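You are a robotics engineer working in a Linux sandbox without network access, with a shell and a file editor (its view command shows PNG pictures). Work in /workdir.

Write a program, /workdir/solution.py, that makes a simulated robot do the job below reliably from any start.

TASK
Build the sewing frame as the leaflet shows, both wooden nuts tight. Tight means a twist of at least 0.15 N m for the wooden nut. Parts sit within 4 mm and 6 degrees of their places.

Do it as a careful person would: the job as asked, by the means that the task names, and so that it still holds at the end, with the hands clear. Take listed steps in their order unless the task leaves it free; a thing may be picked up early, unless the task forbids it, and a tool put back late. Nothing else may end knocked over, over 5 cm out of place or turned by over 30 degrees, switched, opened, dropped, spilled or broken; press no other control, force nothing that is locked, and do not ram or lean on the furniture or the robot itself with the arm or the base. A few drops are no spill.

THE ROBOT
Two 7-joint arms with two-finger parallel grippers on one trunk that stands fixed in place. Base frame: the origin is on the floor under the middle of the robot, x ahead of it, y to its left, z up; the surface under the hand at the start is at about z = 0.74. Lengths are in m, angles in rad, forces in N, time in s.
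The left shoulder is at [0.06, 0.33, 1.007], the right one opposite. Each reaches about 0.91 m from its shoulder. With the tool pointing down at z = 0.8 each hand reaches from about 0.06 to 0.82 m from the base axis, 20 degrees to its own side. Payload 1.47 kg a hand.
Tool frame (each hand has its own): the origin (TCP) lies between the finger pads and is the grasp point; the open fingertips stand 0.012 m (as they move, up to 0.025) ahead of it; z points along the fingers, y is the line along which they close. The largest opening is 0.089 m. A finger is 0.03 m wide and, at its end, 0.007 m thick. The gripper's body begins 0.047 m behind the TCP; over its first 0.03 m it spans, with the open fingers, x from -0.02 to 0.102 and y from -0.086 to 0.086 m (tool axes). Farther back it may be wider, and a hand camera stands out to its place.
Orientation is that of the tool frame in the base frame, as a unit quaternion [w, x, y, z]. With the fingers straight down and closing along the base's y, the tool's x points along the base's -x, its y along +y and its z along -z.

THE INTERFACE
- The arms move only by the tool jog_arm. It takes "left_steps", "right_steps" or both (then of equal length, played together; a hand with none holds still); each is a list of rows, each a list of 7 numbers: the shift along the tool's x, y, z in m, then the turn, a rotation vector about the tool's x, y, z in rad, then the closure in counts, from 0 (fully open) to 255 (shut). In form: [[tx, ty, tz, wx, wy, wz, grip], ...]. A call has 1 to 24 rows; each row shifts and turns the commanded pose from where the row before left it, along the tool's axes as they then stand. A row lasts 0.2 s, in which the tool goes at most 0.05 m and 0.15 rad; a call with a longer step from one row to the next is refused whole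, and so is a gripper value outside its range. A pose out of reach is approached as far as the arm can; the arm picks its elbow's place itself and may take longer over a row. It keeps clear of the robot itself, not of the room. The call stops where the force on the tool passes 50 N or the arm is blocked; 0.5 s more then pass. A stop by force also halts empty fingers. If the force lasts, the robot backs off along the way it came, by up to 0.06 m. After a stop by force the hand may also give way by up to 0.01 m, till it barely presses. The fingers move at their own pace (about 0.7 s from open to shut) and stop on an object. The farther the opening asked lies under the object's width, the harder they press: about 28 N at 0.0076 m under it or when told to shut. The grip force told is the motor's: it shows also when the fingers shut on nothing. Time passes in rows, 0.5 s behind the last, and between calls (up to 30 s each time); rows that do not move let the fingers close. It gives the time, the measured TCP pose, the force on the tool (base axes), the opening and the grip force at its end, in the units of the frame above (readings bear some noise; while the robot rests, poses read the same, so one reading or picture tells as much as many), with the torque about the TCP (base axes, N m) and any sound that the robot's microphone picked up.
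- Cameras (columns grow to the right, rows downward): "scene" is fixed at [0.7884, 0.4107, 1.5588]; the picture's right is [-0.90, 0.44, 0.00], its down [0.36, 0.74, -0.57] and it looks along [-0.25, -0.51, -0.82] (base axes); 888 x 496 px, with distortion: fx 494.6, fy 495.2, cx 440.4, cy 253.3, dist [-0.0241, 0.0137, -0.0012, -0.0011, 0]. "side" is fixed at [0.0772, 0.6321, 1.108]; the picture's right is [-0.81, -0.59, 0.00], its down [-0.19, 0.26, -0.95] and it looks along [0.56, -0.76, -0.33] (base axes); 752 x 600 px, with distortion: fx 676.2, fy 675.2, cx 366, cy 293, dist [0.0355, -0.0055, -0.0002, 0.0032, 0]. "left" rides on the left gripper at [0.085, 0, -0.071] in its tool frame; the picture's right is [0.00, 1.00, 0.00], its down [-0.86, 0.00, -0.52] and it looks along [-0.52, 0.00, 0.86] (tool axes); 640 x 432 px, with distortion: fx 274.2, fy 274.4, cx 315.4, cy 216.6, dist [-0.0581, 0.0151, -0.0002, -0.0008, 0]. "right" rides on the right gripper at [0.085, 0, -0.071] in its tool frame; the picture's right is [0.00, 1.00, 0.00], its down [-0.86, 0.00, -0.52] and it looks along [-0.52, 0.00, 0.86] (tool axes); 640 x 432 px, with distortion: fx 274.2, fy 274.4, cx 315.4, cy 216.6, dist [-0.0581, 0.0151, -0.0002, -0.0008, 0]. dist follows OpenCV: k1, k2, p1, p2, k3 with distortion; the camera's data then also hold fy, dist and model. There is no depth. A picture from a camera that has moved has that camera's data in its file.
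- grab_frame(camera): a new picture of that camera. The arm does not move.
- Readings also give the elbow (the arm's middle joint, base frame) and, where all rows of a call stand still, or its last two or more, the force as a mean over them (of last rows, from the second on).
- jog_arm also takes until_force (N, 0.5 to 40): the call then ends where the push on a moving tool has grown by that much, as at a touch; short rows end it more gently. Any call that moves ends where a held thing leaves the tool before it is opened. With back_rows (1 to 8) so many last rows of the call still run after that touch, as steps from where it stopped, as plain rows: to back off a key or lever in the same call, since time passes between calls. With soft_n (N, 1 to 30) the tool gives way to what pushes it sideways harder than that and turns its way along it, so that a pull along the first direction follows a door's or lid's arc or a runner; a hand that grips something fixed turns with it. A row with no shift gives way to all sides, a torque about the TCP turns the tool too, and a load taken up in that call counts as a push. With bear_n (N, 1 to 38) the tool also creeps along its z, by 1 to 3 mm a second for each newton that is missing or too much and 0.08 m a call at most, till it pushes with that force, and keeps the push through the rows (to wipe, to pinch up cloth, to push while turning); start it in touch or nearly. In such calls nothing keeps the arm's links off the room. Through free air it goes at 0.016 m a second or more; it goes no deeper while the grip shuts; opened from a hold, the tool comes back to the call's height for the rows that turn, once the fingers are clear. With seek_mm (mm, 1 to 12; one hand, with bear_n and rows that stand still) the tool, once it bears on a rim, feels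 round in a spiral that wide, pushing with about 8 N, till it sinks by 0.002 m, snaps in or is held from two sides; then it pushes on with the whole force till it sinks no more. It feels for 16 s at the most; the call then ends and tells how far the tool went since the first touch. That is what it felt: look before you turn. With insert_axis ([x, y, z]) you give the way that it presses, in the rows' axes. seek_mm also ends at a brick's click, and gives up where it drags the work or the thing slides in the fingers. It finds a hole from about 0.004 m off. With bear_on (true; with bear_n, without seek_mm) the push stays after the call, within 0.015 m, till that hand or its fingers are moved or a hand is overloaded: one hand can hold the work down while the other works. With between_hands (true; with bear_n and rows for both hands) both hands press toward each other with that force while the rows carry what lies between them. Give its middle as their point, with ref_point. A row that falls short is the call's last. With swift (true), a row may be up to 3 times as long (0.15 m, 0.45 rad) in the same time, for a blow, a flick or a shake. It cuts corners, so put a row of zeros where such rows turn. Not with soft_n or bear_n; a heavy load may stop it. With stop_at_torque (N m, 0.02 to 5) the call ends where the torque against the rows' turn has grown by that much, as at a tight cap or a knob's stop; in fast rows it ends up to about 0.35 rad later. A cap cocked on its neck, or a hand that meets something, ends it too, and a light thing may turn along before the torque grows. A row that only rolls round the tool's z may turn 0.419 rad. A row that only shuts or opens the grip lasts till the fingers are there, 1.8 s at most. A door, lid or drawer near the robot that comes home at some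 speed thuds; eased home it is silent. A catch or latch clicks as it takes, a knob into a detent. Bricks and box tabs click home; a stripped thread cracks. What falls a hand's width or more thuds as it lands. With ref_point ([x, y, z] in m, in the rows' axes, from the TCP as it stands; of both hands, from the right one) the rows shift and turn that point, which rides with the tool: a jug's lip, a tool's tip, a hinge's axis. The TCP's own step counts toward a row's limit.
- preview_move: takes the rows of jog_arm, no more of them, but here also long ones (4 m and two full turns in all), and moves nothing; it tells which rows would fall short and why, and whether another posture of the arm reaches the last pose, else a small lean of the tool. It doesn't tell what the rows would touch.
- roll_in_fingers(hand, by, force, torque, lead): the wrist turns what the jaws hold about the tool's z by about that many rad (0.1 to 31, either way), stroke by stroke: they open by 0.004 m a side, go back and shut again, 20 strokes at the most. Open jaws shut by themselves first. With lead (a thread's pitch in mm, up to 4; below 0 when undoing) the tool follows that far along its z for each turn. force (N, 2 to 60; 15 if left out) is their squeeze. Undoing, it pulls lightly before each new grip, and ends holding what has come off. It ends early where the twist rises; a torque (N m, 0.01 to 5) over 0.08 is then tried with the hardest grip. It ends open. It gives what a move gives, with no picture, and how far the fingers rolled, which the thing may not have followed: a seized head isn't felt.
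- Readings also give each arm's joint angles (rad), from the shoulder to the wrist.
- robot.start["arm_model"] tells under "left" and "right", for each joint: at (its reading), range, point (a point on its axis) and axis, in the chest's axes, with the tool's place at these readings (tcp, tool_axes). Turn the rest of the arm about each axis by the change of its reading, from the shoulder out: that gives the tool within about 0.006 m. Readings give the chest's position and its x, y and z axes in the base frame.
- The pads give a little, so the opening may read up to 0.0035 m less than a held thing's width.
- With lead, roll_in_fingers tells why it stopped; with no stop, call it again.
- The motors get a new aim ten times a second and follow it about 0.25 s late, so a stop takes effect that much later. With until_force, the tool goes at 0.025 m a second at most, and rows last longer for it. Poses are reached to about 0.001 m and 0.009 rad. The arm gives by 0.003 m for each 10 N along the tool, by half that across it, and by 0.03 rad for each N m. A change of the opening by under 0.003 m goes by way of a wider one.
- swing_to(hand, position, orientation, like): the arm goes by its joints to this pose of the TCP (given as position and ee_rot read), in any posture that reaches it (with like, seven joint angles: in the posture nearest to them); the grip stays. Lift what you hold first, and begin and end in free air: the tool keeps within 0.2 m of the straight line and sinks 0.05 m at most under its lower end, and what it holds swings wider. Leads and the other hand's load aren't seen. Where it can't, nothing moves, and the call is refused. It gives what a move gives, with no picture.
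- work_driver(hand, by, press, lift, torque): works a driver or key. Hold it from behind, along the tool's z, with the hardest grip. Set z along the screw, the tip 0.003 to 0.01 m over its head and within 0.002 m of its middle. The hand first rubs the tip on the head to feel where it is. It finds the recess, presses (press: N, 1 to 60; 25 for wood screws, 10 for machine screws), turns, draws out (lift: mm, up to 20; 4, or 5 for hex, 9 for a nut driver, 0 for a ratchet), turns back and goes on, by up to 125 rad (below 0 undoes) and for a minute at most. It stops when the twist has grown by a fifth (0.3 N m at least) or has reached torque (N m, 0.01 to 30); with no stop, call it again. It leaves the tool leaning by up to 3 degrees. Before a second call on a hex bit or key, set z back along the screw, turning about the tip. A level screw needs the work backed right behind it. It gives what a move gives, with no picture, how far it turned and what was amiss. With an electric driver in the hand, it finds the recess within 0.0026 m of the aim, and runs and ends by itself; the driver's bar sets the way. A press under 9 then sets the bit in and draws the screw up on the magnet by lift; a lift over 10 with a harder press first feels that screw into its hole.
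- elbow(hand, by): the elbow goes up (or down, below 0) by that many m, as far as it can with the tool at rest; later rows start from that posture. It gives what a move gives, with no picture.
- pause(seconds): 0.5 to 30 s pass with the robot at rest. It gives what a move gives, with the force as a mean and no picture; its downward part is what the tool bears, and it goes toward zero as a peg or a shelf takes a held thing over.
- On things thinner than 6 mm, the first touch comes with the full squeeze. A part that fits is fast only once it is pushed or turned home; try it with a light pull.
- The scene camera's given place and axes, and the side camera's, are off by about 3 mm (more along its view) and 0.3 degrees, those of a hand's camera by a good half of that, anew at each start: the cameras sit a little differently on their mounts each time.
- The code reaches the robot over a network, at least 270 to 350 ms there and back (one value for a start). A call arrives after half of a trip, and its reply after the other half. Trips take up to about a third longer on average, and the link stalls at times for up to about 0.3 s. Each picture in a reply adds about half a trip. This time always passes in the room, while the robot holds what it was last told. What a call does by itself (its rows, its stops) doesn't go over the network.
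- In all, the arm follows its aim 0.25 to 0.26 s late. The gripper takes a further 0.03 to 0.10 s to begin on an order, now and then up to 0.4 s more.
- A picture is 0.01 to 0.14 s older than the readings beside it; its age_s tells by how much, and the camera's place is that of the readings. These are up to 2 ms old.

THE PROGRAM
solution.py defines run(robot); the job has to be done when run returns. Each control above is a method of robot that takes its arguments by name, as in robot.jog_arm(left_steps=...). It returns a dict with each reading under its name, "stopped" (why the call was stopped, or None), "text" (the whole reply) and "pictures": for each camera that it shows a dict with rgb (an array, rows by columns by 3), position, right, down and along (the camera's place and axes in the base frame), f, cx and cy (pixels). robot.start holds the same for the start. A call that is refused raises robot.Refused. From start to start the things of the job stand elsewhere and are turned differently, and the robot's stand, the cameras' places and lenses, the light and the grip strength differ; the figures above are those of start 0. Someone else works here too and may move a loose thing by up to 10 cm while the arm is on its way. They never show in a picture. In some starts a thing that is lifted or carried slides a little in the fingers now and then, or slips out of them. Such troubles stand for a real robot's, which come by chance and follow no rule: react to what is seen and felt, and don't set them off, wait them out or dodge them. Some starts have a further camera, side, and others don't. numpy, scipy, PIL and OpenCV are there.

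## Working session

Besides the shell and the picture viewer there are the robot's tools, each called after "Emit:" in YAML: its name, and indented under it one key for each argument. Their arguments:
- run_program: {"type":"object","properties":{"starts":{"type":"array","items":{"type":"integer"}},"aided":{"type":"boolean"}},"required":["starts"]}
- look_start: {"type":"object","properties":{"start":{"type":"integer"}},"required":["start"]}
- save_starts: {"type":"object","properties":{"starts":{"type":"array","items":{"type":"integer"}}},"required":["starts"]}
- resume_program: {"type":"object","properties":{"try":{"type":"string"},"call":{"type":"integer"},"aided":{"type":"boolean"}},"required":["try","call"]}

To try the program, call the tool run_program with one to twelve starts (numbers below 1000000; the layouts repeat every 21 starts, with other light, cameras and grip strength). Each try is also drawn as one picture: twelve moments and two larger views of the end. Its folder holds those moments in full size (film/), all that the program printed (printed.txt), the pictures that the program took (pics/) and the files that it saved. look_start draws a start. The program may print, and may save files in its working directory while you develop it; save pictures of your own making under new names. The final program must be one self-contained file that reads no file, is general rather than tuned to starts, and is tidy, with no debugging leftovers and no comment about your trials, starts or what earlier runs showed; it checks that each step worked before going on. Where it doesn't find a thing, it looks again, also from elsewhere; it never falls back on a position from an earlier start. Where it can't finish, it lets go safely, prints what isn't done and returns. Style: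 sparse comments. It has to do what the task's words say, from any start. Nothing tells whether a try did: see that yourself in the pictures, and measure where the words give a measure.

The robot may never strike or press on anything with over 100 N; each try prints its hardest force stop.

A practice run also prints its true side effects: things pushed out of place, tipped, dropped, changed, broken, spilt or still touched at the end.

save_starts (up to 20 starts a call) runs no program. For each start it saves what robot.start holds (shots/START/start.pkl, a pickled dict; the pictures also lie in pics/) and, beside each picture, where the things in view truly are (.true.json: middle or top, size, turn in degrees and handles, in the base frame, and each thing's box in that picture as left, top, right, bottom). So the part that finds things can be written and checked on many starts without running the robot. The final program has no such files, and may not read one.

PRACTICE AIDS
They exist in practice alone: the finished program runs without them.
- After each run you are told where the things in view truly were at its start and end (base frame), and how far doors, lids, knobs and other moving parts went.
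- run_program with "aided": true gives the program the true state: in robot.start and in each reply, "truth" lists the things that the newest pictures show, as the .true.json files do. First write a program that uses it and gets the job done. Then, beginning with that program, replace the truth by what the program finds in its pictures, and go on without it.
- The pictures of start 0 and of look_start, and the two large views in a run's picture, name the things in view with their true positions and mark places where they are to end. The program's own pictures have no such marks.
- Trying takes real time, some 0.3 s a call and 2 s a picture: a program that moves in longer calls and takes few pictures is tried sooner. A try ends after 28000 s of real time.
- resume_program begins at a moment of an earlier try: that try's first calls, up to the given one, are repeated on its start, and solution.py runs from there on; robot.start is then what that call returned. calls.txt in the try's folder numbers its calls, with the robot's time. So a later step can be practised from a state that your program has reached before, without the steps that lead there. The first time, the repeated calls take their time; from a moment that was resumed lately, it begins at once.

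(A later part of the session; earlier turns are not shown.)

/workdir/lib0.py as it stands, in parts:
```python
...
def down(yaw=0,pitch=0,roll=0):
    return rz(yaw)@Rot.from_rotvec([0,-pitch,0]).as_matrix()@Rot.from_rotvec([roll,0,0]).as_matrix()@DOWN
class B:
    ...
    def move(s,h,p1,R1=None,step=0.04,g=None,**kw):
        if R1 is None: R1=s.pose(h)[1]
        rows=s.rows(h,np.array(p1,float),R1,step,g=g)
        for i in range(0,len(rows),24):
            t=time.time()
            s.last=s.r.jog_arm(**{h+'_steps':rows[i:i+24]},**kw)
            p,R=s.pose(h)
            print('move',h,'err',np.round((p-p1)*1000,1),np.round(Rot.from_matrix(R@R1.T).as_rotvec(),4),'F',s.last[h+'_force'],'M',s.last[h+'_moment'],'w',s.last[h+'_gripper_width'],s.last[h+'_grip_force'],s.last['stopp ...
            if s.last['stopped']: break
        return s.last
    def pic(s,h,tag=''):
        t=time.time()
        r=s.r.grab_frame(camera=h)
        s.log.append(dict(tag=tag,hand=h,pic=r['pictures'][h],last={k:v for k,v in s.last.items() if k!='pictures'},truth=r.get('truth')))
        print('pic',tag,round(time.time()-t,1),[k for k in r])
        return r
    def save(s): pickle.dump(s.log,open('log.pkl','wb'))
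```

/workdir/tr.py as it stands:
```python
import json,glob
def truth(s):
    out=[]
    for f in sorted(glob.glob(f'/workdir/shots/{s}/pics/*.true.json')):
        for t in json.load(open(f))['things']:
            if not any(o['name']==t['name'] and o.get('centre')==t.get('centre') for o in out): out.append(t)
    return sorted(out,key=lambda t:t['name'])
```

View /workdir/v/a.png

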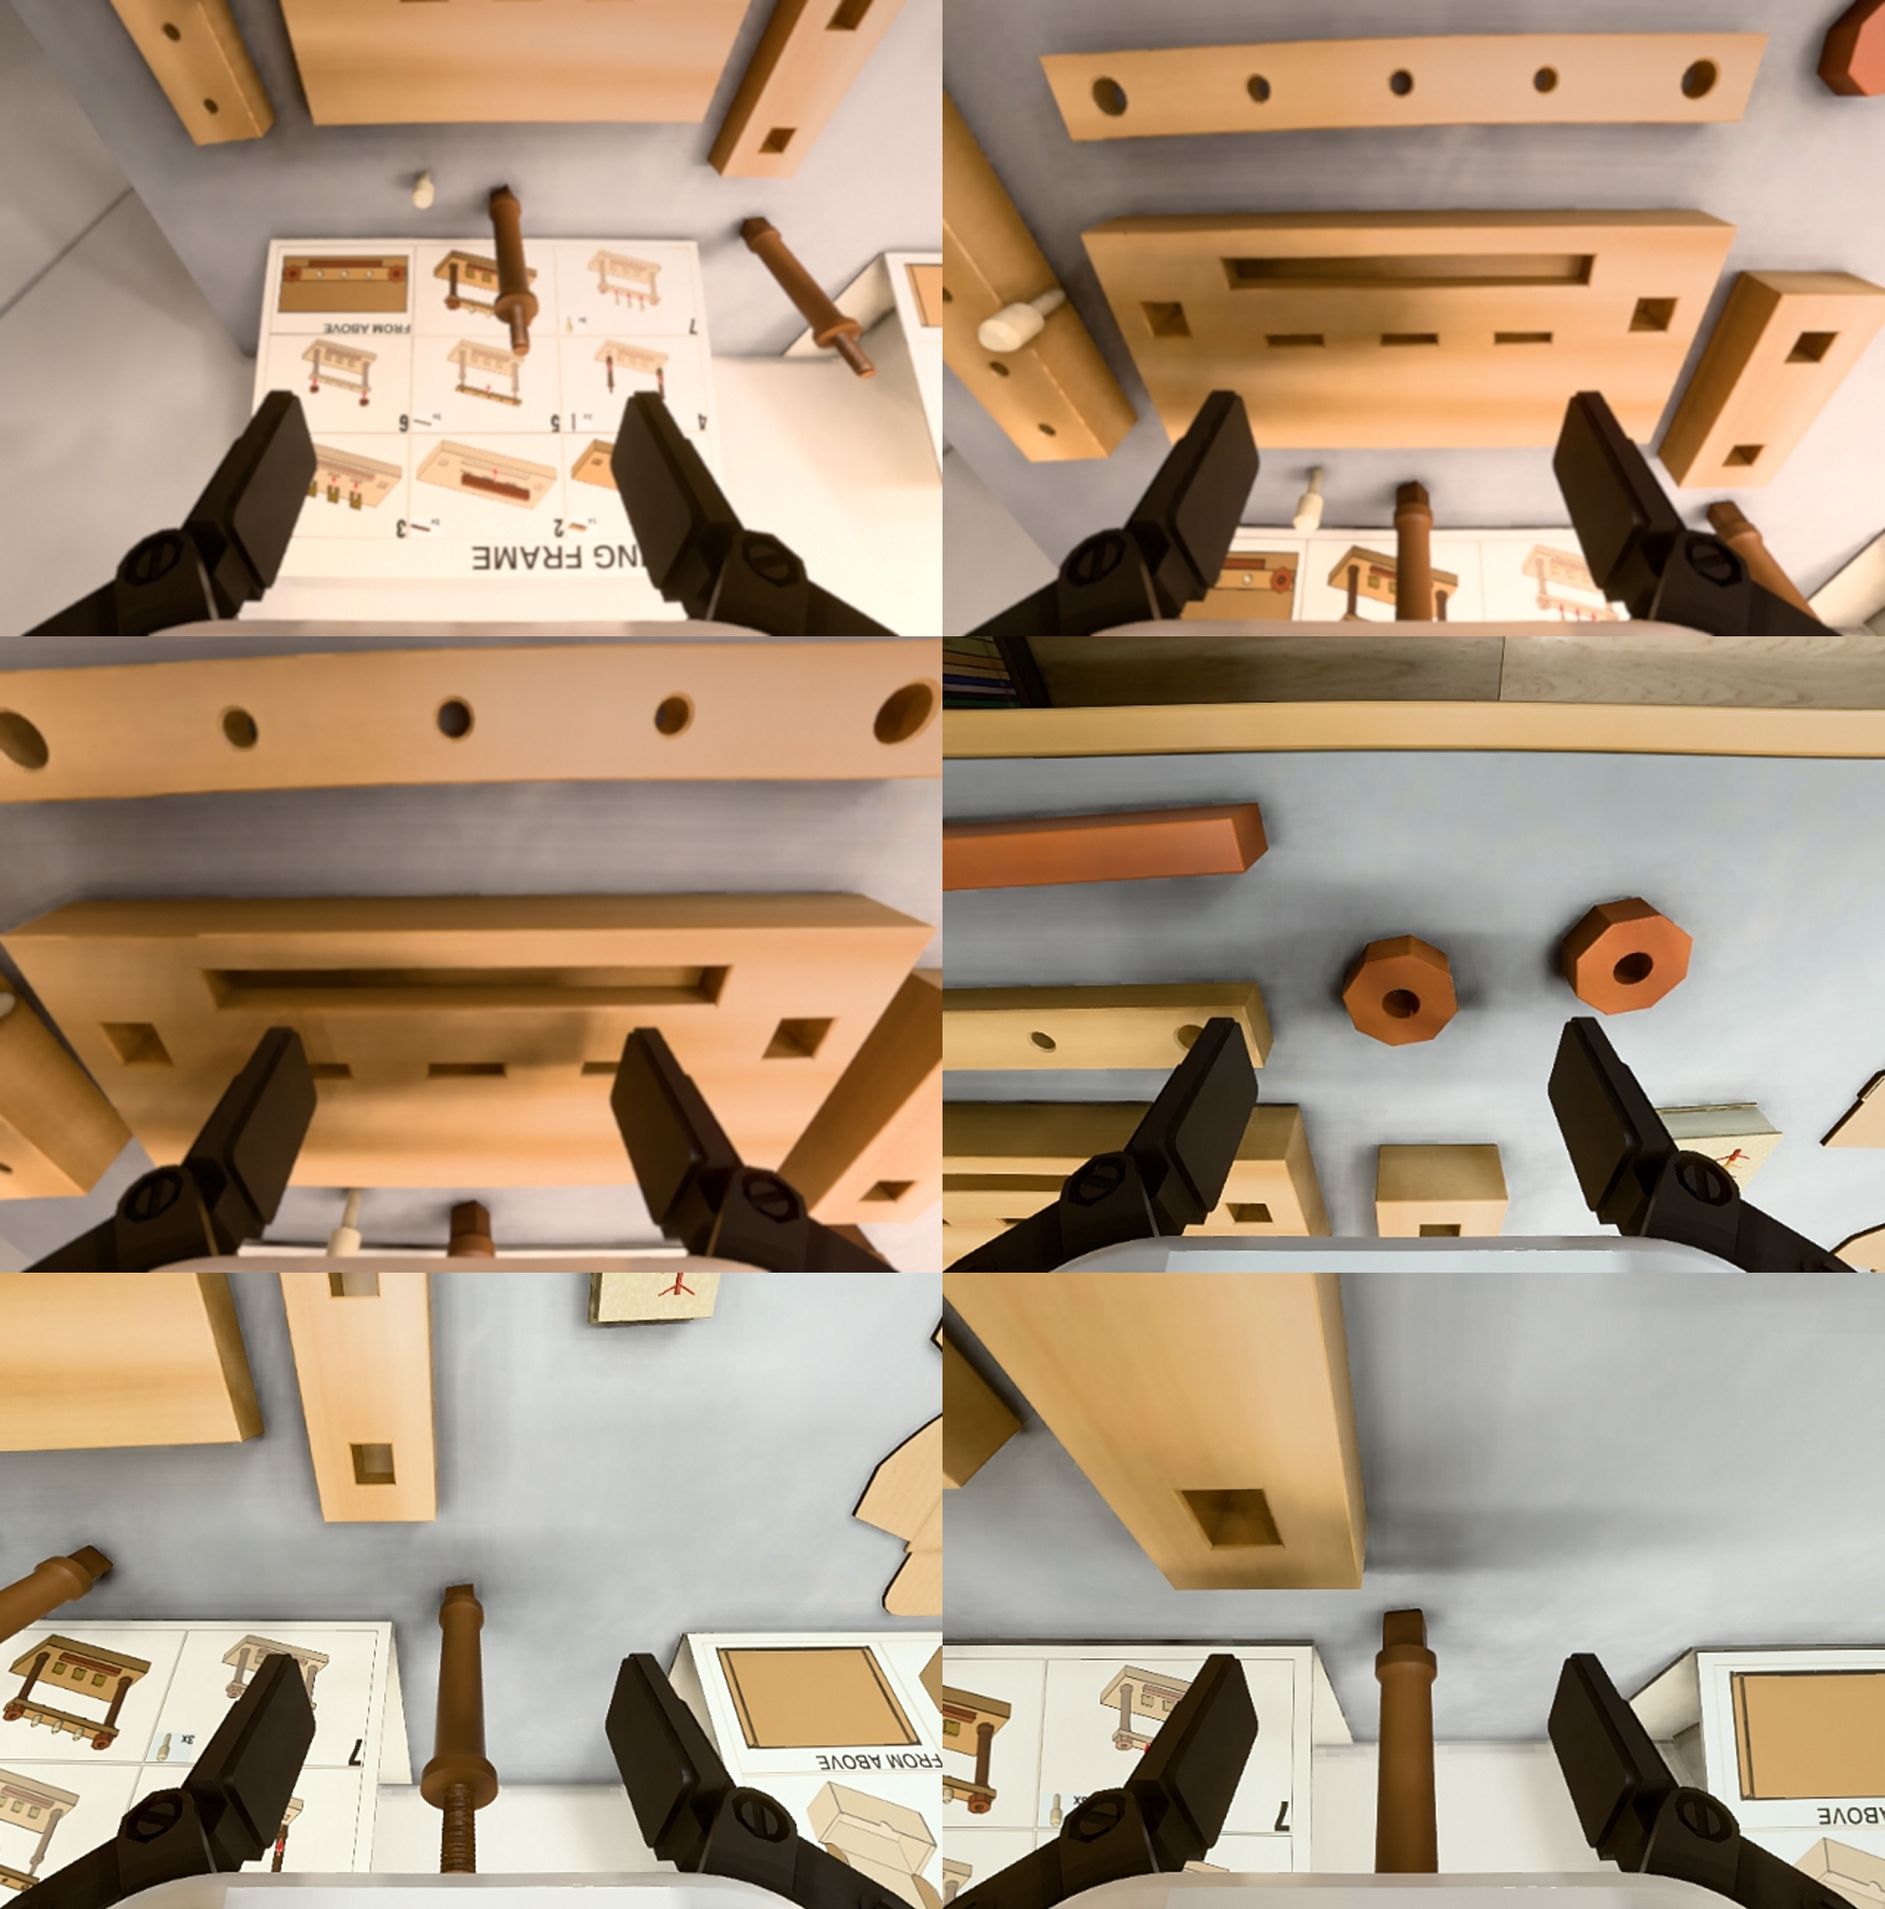

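```bash
cd /workdir; python3 -c "
import cv2,numpy as np,pickle
a=cv2.imread('runs/004_start0/film/06_23s.png'); print(a.shape)
L=[]
for s,c in [(2,'scene'),(5,'scene'),(2,'side'),(5,'side'),(3,'side'),(10,'side')]:
    p=pickle.load(open(f'shots/{s}/start.pkl','rb'))['pictures'][c]
    im=p['rgb'][:,:,::-1].astype(np.float32)/255
    im=(im**0.6*255).astype(np.uint8)
    o=np.zeros((600,888,3),np.uint8); o[:im.shape[0],:im.shape[1]]=im
    L.append(o); print(s,c,p['position'])
cv2.imwrite('v/a.png',np.vstack([np.hstack(L[i*2:i*2+2]) for i in range(3)]))
"
```

```text
(400, 640, 3)
2 scene [0.5722 0.74   1.3748]
5 scene [0.5907 0.6018 1.3505]
2 side [-0.0213  1.1081  1.3634]
5 side [-0.056   0.8205  1.2823]
3 side [0.308  0.6575 1.1747]
10 side [0.2988 0.7639 1.0901]
```

View /workdir/v/a.png

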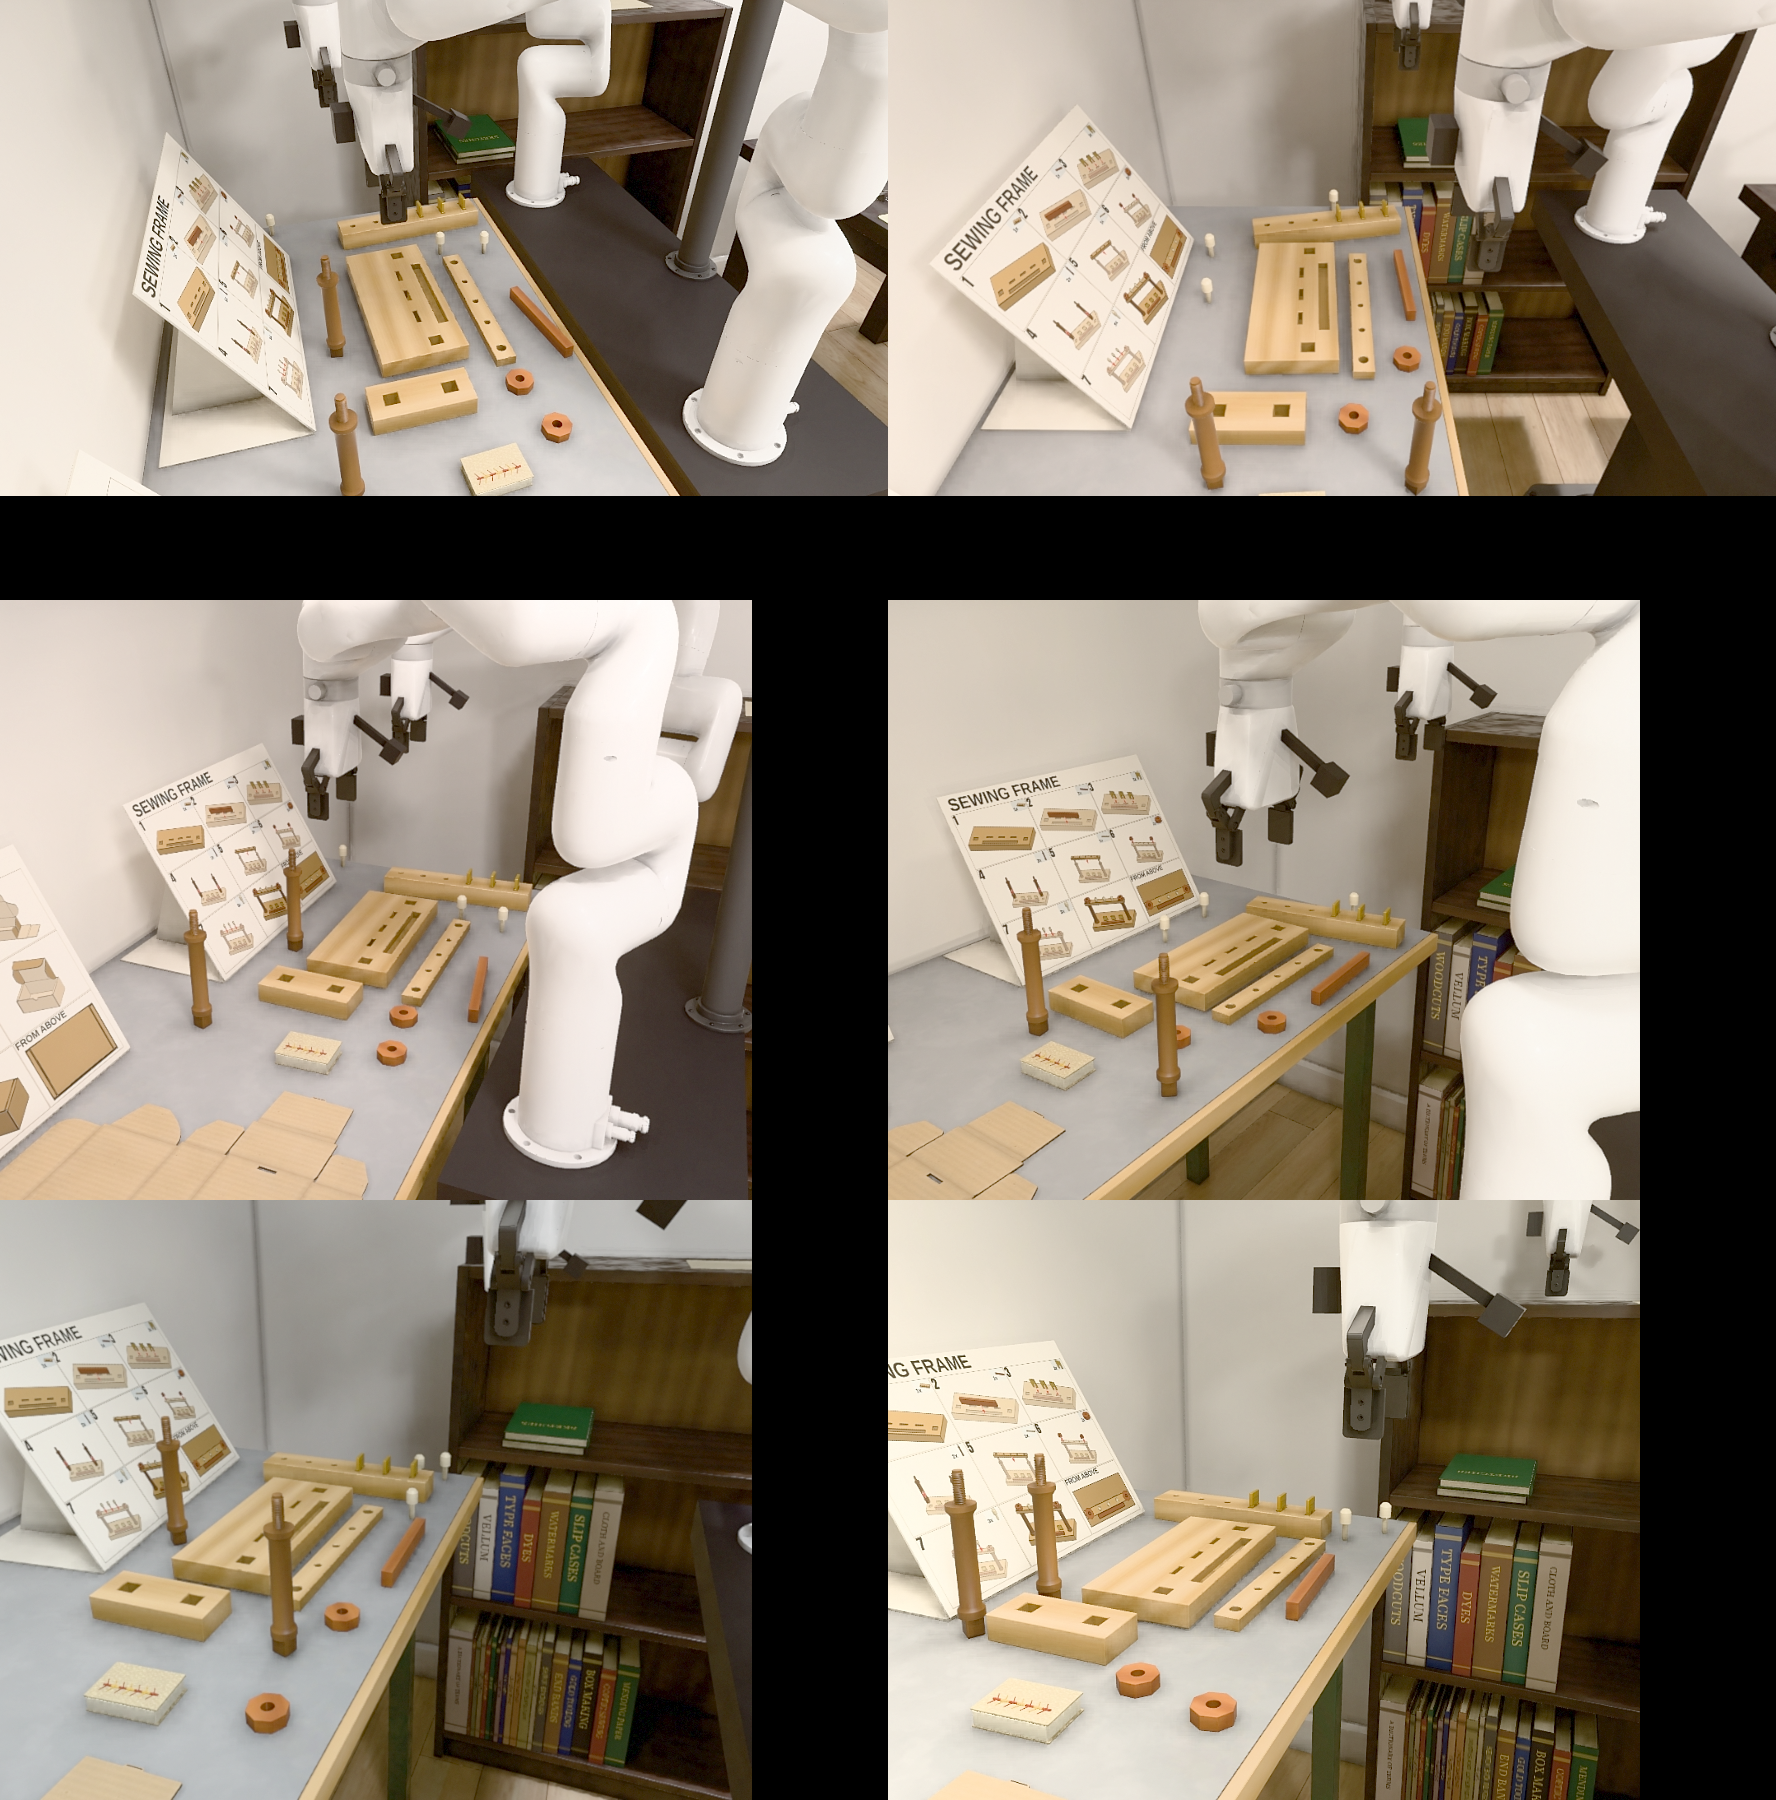

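```bash
cd /workdir
cat >> lib0.py <<'E'
class Kin:
    def __init__(s,robot,h):
        m=robot.start['arm_model'][h]
        C=np.array(robot.start['chest axes']).T; c=np.array(robot.start['chest position'])
        s.at=np.array(m['at']); s.lim=np.array(m['range'])
        s.pt=np.array(m['point'])@C.T+c; s.ax=np.array(m['axis'])@C.T; s.ax/=np.linalg.norm(s.ax,axis=1)[:,None]
        s.tcp=C@np.array(m['tcp'])+c; s.R=C@np.array(m['tool_axes']).T
    def fk(s,q):
        R=np.eye(3);t=np.zeros(3);P=[];A=[]
        Rs=Rot.from_rotvec(s.ax*(q-s.at)[:,None]).as_matrix()
        for i in range(7):
            P.append(R@s.pt[i]+t);A.append(R@s.ax[i])
            t=t+R@(s.pt[i]-Rs[i]@s.pt[i]);R=R@Rs[i]
        return R@s.tcp+t,R@s.R,np.array(P),np.array(A)
    def ik(s,p,R):
        d=p-s.pt[0]; sg=s.ax[0][2]
        best=None
        for q7 in (-2,0,2):
            q=np.array([sg*np.arctan2(d[1],d[0]),0.1,0,1.4,0,1.2,q7])
            for it in range(60):
                p1,R1,P,A=s.fk(q)
                e=np.r_[p-p1,Rot.from_matrix(R@R1.T).as_rotvec()]
                J=np.vstack([np.cross(A,p1-P).T,A.T]);J[:,2]=0
                dq=J.T@np.linalg.solve(J@J.T+1e-4*np.eye(6),e)
                q=np.clip(q+dq/max(1,abs(dq).max()/0.4),s.lim[:,0],s.lim[:,1])
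                if np.linalg.norm(e)<1e-4:break
            if best is None or np.linalg.norm(e)<best[0]-1e-4: best=(np.linalg.norm(e),q)
        return best
def R2quat(R):
    x,y,z,w=Rot.from_matrix(R).as_quat(); return [float(w),float(x),float(y),float(z)]
E
python3 - <<'E'
import re
s=open('/workdir/lib0.py').read()
s=s.replace("print('pic',tag,round(time.time()-t,1),[k for k in r])","")
s=s.replace("'pics',list(s.last.get('pictures',{})),round(time.time()-t,1))","'q',s.last[h+'_joint angles'],'el',s.last[h+'_elbow'])")
open('/workdir/lib0.py','w').write(s)
E
cat > exp2.py <<'E'
def run(robot):
    b=B(robot); K={h:Kin(robot,h) for h in('left','right')}
    def swing(h,p,R):
        e,q=K[h].ik(np.array(p),R); t=time.time()
        try:
            b.last=robot.swing_to(hand=h,position=list(p),orientation=R2quat(R),like=[float(x) for x in q])
        except robot.Refused as ex: print('REFUSED',ex); return
        print('swing',h,e,q.round(2),b.last[h+'_joint angles'],b.last[h+'_position'],b.last['stopped'],b.last['t'],time.time()-t)
    swing('left',[0.35,0.35,1.1],down(np.pi/2))
    swing('right',[0.45,-0.25,1.08],down(np.pi))
    h='right'
    b.move(h,[0.45,-0.25,1.05],down(np.pi)); b.pic(h,'sv')
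    b.move(h,[0.6,-0.05,1.05],down(np.pi)); b.pic(h,'sv')
    b.move(h,[0.58,-0.02,0.98],down(np.pi))
    b.move(h,[0.58,-0.02,0.88],down(np.pi)); b.pic(h,'bed')
    b.move(h,[0.58,-0.02,0.88],down(np.pi/2)); b.pic(h,'bed')
    b.move(h,[0.58,-0.08,0.83],down(np.pi/2)); b.pic(h,'bed')
    b.move(h,[0.58,-0.08,0.88],down(np.pi))
    b.move(h,[0.58,-0.08,0.88],down(-np.pi/2)); b.pic(h,'bed')
    b.move(h,[0.58,-0.08,0.83],down(-np.pi/2)); b.pic(h,'bed')
    for i in range(3): b.move(h,[0.58,-0.08,0.83],down(-np.pi/2))
    for i in range(1,5): b.move(h,[0.58+0.0004*i,-0.08-0.0003*i,0.83],down(-np.pi/2))
    for i in range(1,5): b.move(h,[0.58-0.0004*i,-0.08+0.0003*i,0.83],down(-np.pi/2))
    b.move(h,[0.58,-0.08,0.88],down(np.pi))
    b.move(h,[0.443,-0.25,0.88],down(np.pi))
    b.move(h,[0.443,-0.25,0.82],down(np.pi)); b.pic(h,'key')
    b.move(h,[0.443,-0.25,0.82],down(-np.pi/2)); b.pic(h,'key')
    b.move(h,[0.53,-0.241,0.82],down(-np.pi/2)); b.pic(h,'key')
    b.move(h,[0.588,-0.202,0.825],down(-np.pi/2)); b.pic(h,'peg2')
    b.move(h,[0.588,-0.202,0.825],down(np.pi)); b.pic(h,'peg2')
    b.move(h,[0.569,-0.325,0.83],down(np.pi))
    b.move(h,[0.569,-0.325,0.80],down(np.pi)); b.pic(h,'peg')
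    b.move(h,[0.569,-0.325,1.0],down(np.pi))
    b.move(h,[0.25,-0.15,1.0],down(np.pi))
    b.move(h,[0.25,-0.15,0.85],down(np.pi/2))
    b.move(h,[0.25,-0.15,1.0],down(np.pi/2))
    b.move(h,[0.65,-0.15,1.0],down(np.pi/2))
    b.move(h,[0.35,-0.3,1.05],down(np.pi))
    b.move(h,[0.35,-0.3,1.05],down(np.pi),g=128); b.pic(h,'half')
    b.move(h,[0.35,-0.3,1.05],down(np.pi),g=200); b.pic(h,'200')
    b.move(h,[0.35,-0.3,1.05],down(np.pi),g=255); b.pic(h,'shut')
    b.save()
E
cat lib0.py exp2.py > solution.py
```

```text
(no output)
```

Emit:
run_program:
  starts: [0]

```text
start 0: the program ran to its end; ended at 86 s after 56 calls; force stops 0; side effects: none; picture: runs/005_start0/film.png
truly, at the start (base frame, m): frame bed middle [0.61, -0.02, 0.755], turned -89.0 degrees; upright middle [0.752, -0.016, 0.828], turned -149.0 degrees; upright middle [0.779, 0.228, 0.828], turned 9.0 degrees; crossbar middle [0.493, -0.023, 0.748], turned -88.0 degrees; gate strip middle [0.421, 0.046, 0.751], turned 93.0 degrees; sewing key middle [0.443, -0.25, 0.777], turned -84.0 degrees; cord peg middle [0.731, -0.083, 0.763], turned -124.0 degrees; sewing key middle [0.487, -0.245, 0.777], turned -84.0 degrees; cord peg middle [0.569, -0.325, 0.763], turned -122.0 degrees; sewing key middle [0.53, -0.241, 0.777], turned -84.0 degrees; cord peg middle [0.588, -0.202, 0.77], turned 84.0 degrees; wooden nut middle [0.474, 0.167, 0.747], turned -144.0 degrees; wooden nut middle [0.46, 0.244, 0.747], turned 35.0 degrees; peg block middle [0.552, -0.238, 0.757], turned -84.0 degrees; upright block middle [0.645, 0.185, 0.755], turned -90.0 degrees; miniature book middle [0.585, 0.315, 0.749], turned -87.0 degrees
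truly, at the end (base frame, m): frame bed middle [0.61, -0.02, 0.755], turned -89.0 degrees; upright middle [0.752, -0.016, 0.828], turned -149.0 degrees; upright middle [0.779, 0.228, 0.828], turned 9.0 degrees; crossbar middle [0.493, -0.023, 0.748], turned -88.0 degrees; gate strip middle [0.421, 0.046, 0.751], turned 93.0 degrees; sewing key middle [0.443, -0.25, 0.777], turned -84.0 degrees; cord peg middle [0.731, -0.083, 0.763], turned -124.0 degrees; sewing key middle [0.487, -0.245, 0.777], turned -84.0 degrees; cord peg middle [0.569, -0.325, 0.763], turned -122.0 degrees; sewing key middle [0.53, -0.241, 0.777], turned -84.0 degrees; cord peg middle [0.588, -0.202, 0.77], turned 84.0 degrees; wooden nut middle [0.474, 0.167, 0.747], turned -144.0 degrees; wooden nut middle [0.46, 0.244, 0.747], turned 35.0 degrees; peg block middle [0.552, -0.238, 0.757], turned -84.0 degrees; brown mailer right front ear middle [0.456, 0.493, 0.741], turned to -0.0 degrees (shut 90.0, open 0.0); brown mailer right inner wall middle [0.535, 0.419, 0.741], turned to -0.0 degrees (shut 90.0, open 0.0)
truly, parts that move: brown mailer right front ear turns from 90 (shut) to 0 (open) degrees: -0 at the start, -0 to -0 on the way, -0 at the end; brown mailer right inner wall turns from 90 (shut) to 0 (open) degrees: -0 at the start, -0 to -0 on the way, -0 at the end; cover of the sketches book turns from 0 (shut) to 178 (open) degrees: -0 at the start, -0 to -0 on the way, -0 at the end; cover of the day book book turns from 0 (shut) to 178 (open) degrees: -0 at the start, -0 to -0 on the way, -0 at the end
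918, -0.024, 0.806, -1.314] el [0.2246, -0.2943, 1.2544]
move right err [-1.  -0.8 -0.5] [ 0.004 -0.    -0.004] F [-0.7, -0.5, 0.1] M [0.01, -0.03, 0.01] w 0.0886 0.1 None t 59.6 q [0.424, 0.422, -0.204, 1.925, 0.12, 0.803, 0.157] el [0.2148, -0.2704, 1.2515]
move right err [ 0.9  0.7 -1. ] [ 0.004 -0.     0.002] F [0.1, 0.1, -0.4] M [0.01, 0.0, -0.01] w 0.0886 0.0 None t 61.7 q [0.257, 0.326, -0.26, 2.059, 0.124, 0.77, -0.08] el [0.2007, -0.3091, 1.2665]
move right err [ 0.  -0.9  1.3] [-0.006  0.004  0.   ] F [1.2, 0.2, 0.2] M [-0.01, 0.01, -0.01] w 0.0886 0.1 None t 62.8 q [0.297, 0.387, -0.298, 2.072, 0.162, 0.71, -0.105] el [0.2151, -0.2974, 1.2586]
move right err [-1.2  0.7 -0.7] [-0.002 -0.002  0.   ] F [-0.1, -0.4, -0.9] M [-0.02, -0.02, -0.03] w 0.0886 0.0 None t 65.2 q [0.318, 0.112, -0.323, 1.82, 0.037, 1.213, -0.016] el [0.1447, -0.3231, 1.2937]
move right err [ 0.1 -1.3 -1.3] [-0.004 -0.004  0.   ] F [-0.4, 0.3, -0.1] M [-0.02, 0.02, 0.0] w 0.0886 0.1 None t 68.3 q [0.579, -0.778, 0.136, 2.587, 0.094, 1.33, 0.654] el [-0.0856, -0.4163, 1.2527]
move right err [-0.8  0.5  0.3] [ 0.0042 -0.0014  0.    ] F [-0.9, -0.3, -0.5] M [-0.01, -0.03, 0.02] w 0.0886 0.0 None t 71.6 q [0.253, -0.649, 0.572, 2.901, 0.45, 0.857, 1.993] el [-0.0841, -0.335, 1.2676]
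move right err [ 0.8 -0.3  1. ] [0.0042 0.0014 0.0028] F [-0.6, 0.4, -0.2] M [0.03, -0.02, 0.03] w 0.0886 0.0 None t 73.4 q [0.208, -0.843, 0.403, 2.566, 0.307, 1.388, 1.993] el [-0.1286, -0.349, 1.2376]
move right err [-0.6 -0.1 -0.5] [-0.0042  0.0042 -0.0057] F [0.1, 0.4, 0.2] M [-0.09, -0.01, 0.0] w 0.0886 0.1 None t 76.3 q [0.049, 0.539, 0.363, 1.243, -0.188, 1.396, 1.974] el [0.2518, -0.3042, 1.2318]
move right err [ 0.3  0.1 -1.7] [ 0.006 -0.006  0.006] F [-0.8, 0.8, -0.5] M [-0.01, 0.01, 0.04] w 0.0886 0.2 None t 79.5 q [-0.068, -0.66, 0.122, 2.381, 0.082, 1.41, 0.01] el [-0.0803, -0.314, 1.2722]
move right err [ 0.3 -1.  -0.1] [-0.004  0.     0.002] F [0.7, 0.7, 0.1] M [0.01, -0.01, 0.0] w 0.0445 0.0 None t 81.1 q [-0.072, -0.653, 0.126, 2.37, 0.075, 1.421, 0.016] el [-0.0771, -0.3138, 1.2728]
move right err [0.9 0.  0. ] [-0.004  0.     0.002] F [0.1, -0.6, -0.6] M [0.0, 0.01, 0.03] w 0.0195 0.0 None t 83.3 q [-0.07, -0.651, 0.127, 2.368, 0.075, 1.421, 0.017] el [-0.0755, -0.3136, 1.2745]
move right err [-0.8 -0.5 -0.1] [-0.004  0.    -0.008] F [0.4, 0.4, -0.5] M [-0.02, 0.01, 0.01] w 0.0002 22.6 None t 85.5 q [-0.072, -0.656, 0.127, 2.372, 0.077, 1.422, 0.024] el [-0.0759, -0.3136, 1.2708]
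```

```bash
cd /workdir/runs/005_start0; sed -e 's/F \[.*None//' -e 's/move right err//' printed.txt | head -32; python3 -c "
import cv2,numpy as np,pickle
log=pickle.load(open('log.pkl','rb'))
print([e['tag'] for e in log])
L=[e['pic']['rgb'][:,:,::-1] for e in log]
L=[L[i] for i in (0,1,2,3,6,7,8,9,10,11,12,15)]
cv2.imwrite('/workdir/v/a.png',np.vstack([np.hstack(L[i*3:i*3+3]) for i in range(4)]))
"
```

```text
swing left 1.8769615204716014e-06 [-0.07 -0.63  0.    2.21  0.    1.55 -1.64] [-0.075, -0.63, 0.002, 2.218, 0.003, 1.552, -1.644] [0.3494, 0.3505, 1.0993] None 2.2 2.10054087638855
swing right 4.758238909478512e-05 [ 0.2  -0.27  0.    2.    0.    1.41  0.2 ] [0.192, -0.272, 0.007, 2.0, 0.005, 1.412, 0.197] [0.4501, -0.2504, 1.0796] None 6.2 3.941587209701538
 [-1.   0.3 -0.3] [-0.006  0.004 -0.006]  t 7.3 q [0.192, -0.274, 0.012, 2.084, -0.002, 1.335, 0.209] el [0.031, -0.3353, 1.3042]
 [-0.6  1.6  2.2] [-0.    -0.006  0.002]  t 10.3 q [0.379, 0.499, 0.157, 1.129, -0.077, 1.515, 0.52] el [0.2262, -0.2542, 1.2393]
 [ 0.2 -1.7  1.3] [-0.002 -0.002  0.   ]  t 12.1 q [0.41, 0.469, 0.168, 1.379, -0.08, 1.3, 0.581] el [0.2215, -0.251, 1.2458]
 [-0.3  0.9 -0.7] [ 0.004 -0.     0.002]  t 13.6 q [0.41, 0.541, 0.161, 1.566, -0.091, 1.042, 0.592] el [0.2343, -0.2439, 1.2328]
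 [ 0.1 -0.2  0.3] [0.     0.0057 0.    ]  t 17.4 q [0.627, 0.543, -0.113, 1.553, 0.072, 1.056, 2.065] el [0.2216, -0.2208, 1.2328]
 [ 0.2  0.2 -0.1] [-0.0028  0.     -0.0028]  t 19.4 q [0.564, 0.515, -0.133, 1.756, 0.08, 0.876, 1.972] el [0.2238, -0.2382, 1.2334]
 [-0.4  0.  -0.2] [ 0.002 -0.004  0.006]  t 23.2 q [0.335, 0.44, 0.133, 1.717, -0.068, 0.986, 0.485] el [0.2183, -0.2674, 1.2495]
 [-0.4  0.5 -0.7] [-0.0042  0.0014 -0.0057]  t 26.6 q [0.127, 0.471, 0.38, 1.705, -0.202, 1.007, -0.984] el [0.2318, -0.2891, 1.2448]
 [-0.2  0.   1. ] [0.0042 0.0014 0.0028]  t 28.4 q [0.133, 0.538, 0.365, 1.754, -0.23, 0.892, -0.976] el [0.2493, -0.287, 1.233]
 [ 0.  -0.4 -0.6] [0.0057 0.     0.0028]  t 30.0 q [0.133, 0.538, 0.365, 1.758, -0.232, 0.887, -0.976] el [0.2468, -0.2843, 1.2341]
 [ 0.7  0.1 -0.4] [-0.0042  0.0042 -0.0071]  t 31.1 q [0.14, 0.543, 0.36, 1.745, -0.236, 0.899, -0.962] el [0.2468, -0.287, 1.2323]
 [0.3 0.6 0.6] [-0.0071 -0.0042  0.0028]  t 32.2 q [0.143, 0.538, 0.36, 1.752, -0.244, 0.894, -0.963] el [0.2444, -0.2829, 1.2313]
 [-0.4 -0.2 -0.3] [0.0057 0.     0.0028]  t 33.3 q [0.133, 0.538, 0.365, 1.759, -0.232, 0.887, -0.976] el [0.2486, -0.2847, 1.2327]
 [-0.8 -0.1 -0.4] [0.0057 0.     0.0028]  t 34.5 q [0.133, 0.538, 0.365, 1.759, -0.232, 0.887, -0.976] el [0.2486, -0.2847, 1.2327]
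 [0.6 0.4 1.3] [-0.0028  0.0028 -0.0085]  t 35.5 q [0.138, 0.543, 0.36, 1.74, -0.236, 0.904, -0.965] el [0.2491, -0.2862, 1.2325]
 [-0.1 -0.4 -0.6] [-0.0071 -0.0042  0.0014]  t 36.6 q [0.14, 0.541, 0.358, 1.751, -0.244, 0.892, -0.967] el [0.2502, -0.2825, 1.2317]
 [ 0.7  0.3 -0.5] [0.0057 0.     0.0028]  t 37.7 q [0.134, 0.539, 0.365, 1.756, -0.232, 0.887, -0.974] el [0.2486, -0.2869, 1.2345]
 [-0.6 -0.9  0.1] [-0.0028  0.0028 -0.    ]  t 38.8 q [0.138, 0.538, 0.363, 1.754, -0.236, 0.897, -0.969] el [0.2492, -0.2868, 1.235]
 [-0.2  0.6  0.3] [0.0057 0.     0.0014]  t 39.9 q [0.134, 0.534, 0.365, 1.759, -0.232, 0.887, -0.972] el [0.2462, -0.2864, 1.2327]
 [ 0.4 -0.4 -0.1] [-0.0042 -0.0042 -0.    ]  t 41.2 q [0.14, 0.536, 0.361, 1.759, -0.239, 0.888, -0.965] el [0.2454, -0.2841, 1.2347]
 [0.3 0.4 0.1] [ 0.002 -0.    -0.004]  t 44.5 q [0.358, 0.442, 0.106, 1.712, -0.054, 0.99, 0.487] el [0.2181, -0.2602, 1.2477]
 [-0.5 -1.   0.8] [ 0.004 -0.004  0.   ]  t 46.7 q [0.187, -0.141, 0.016, 2.464, 0.007, 0.815, 0.199] el [0.0695, -0.3262, 1.3061]
 [-0.6  0.   0.3] [-0.006  0.008  0.002]  t 48.0 q [0.187, 0.003, 0.021, 2.512, -0.007, 0.637, 0.211] el [0.113, -0.3193, 1.3013]
 [0.3 0.  0.3] [0.0028 0.     0.0014]  t 51.8 q [0.178, 0.0, 0.026, 2.519, 0.005, 0.621, -1.372] el [0.1131, -0.3179, 1.2999]
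 [ 0.3  0.  -0.8] [-0.0014 -0.0014 -0.    ]  t 53.8 q [0.168, 0.246, 0.021, 2.196, -0.01, 0.698, -1.375] el [0.1812, -0.3074, 1.2786]
 [ 0.2 -0.5  0.8] [-0.0028 -0.     -0.0028]  t 55.7 q [0.204, 0.417, 0.037, 1.918, -0.024, 0.806, -1.314] el [0.2246, -0.2943, 1.2544]
 [-1.  -0.8 -0.5] [ 0.004 -0.    -0.004]  t 59.6 q [0.424, 0.422, -0.204, 1.925, 0.12, 0.803, 0.157] el [0.2148, -0.2704, 1.2515]
 [ 0.9  0.7 -1. ] [ 0.004 -0.     0.002]  t 61.7 q [0.257, 0.326, -0.26, 2.059, 0.124, 0.77, -0.08] el [0.2007, -0.3091, 1.2665]
 [ 0.  -0.9  1.3] [-0.006  0.004  0.   ]  t 62.8 q [0.297, 0.387, -0.298, 2.072, 0.162, 0.71, -0.105] el [0.2151, -0.2974, 1.2586]
 [-1.2  0.7 -0.7] [-0.002 -0.002  0.   ]  t 65.2 q [0.318, 0.112, -0.323, 1.82, 0.037, 1.213, -0.016] el [0.1447, -0.3231, 1.2937]
['sv', 'sv', 'bed', 'bed', 'bed', 'bed', 'bed', 'key', 'key', 'key', 'peg2', 'peg2', 'peg', 'half', '200', 'shut']
```

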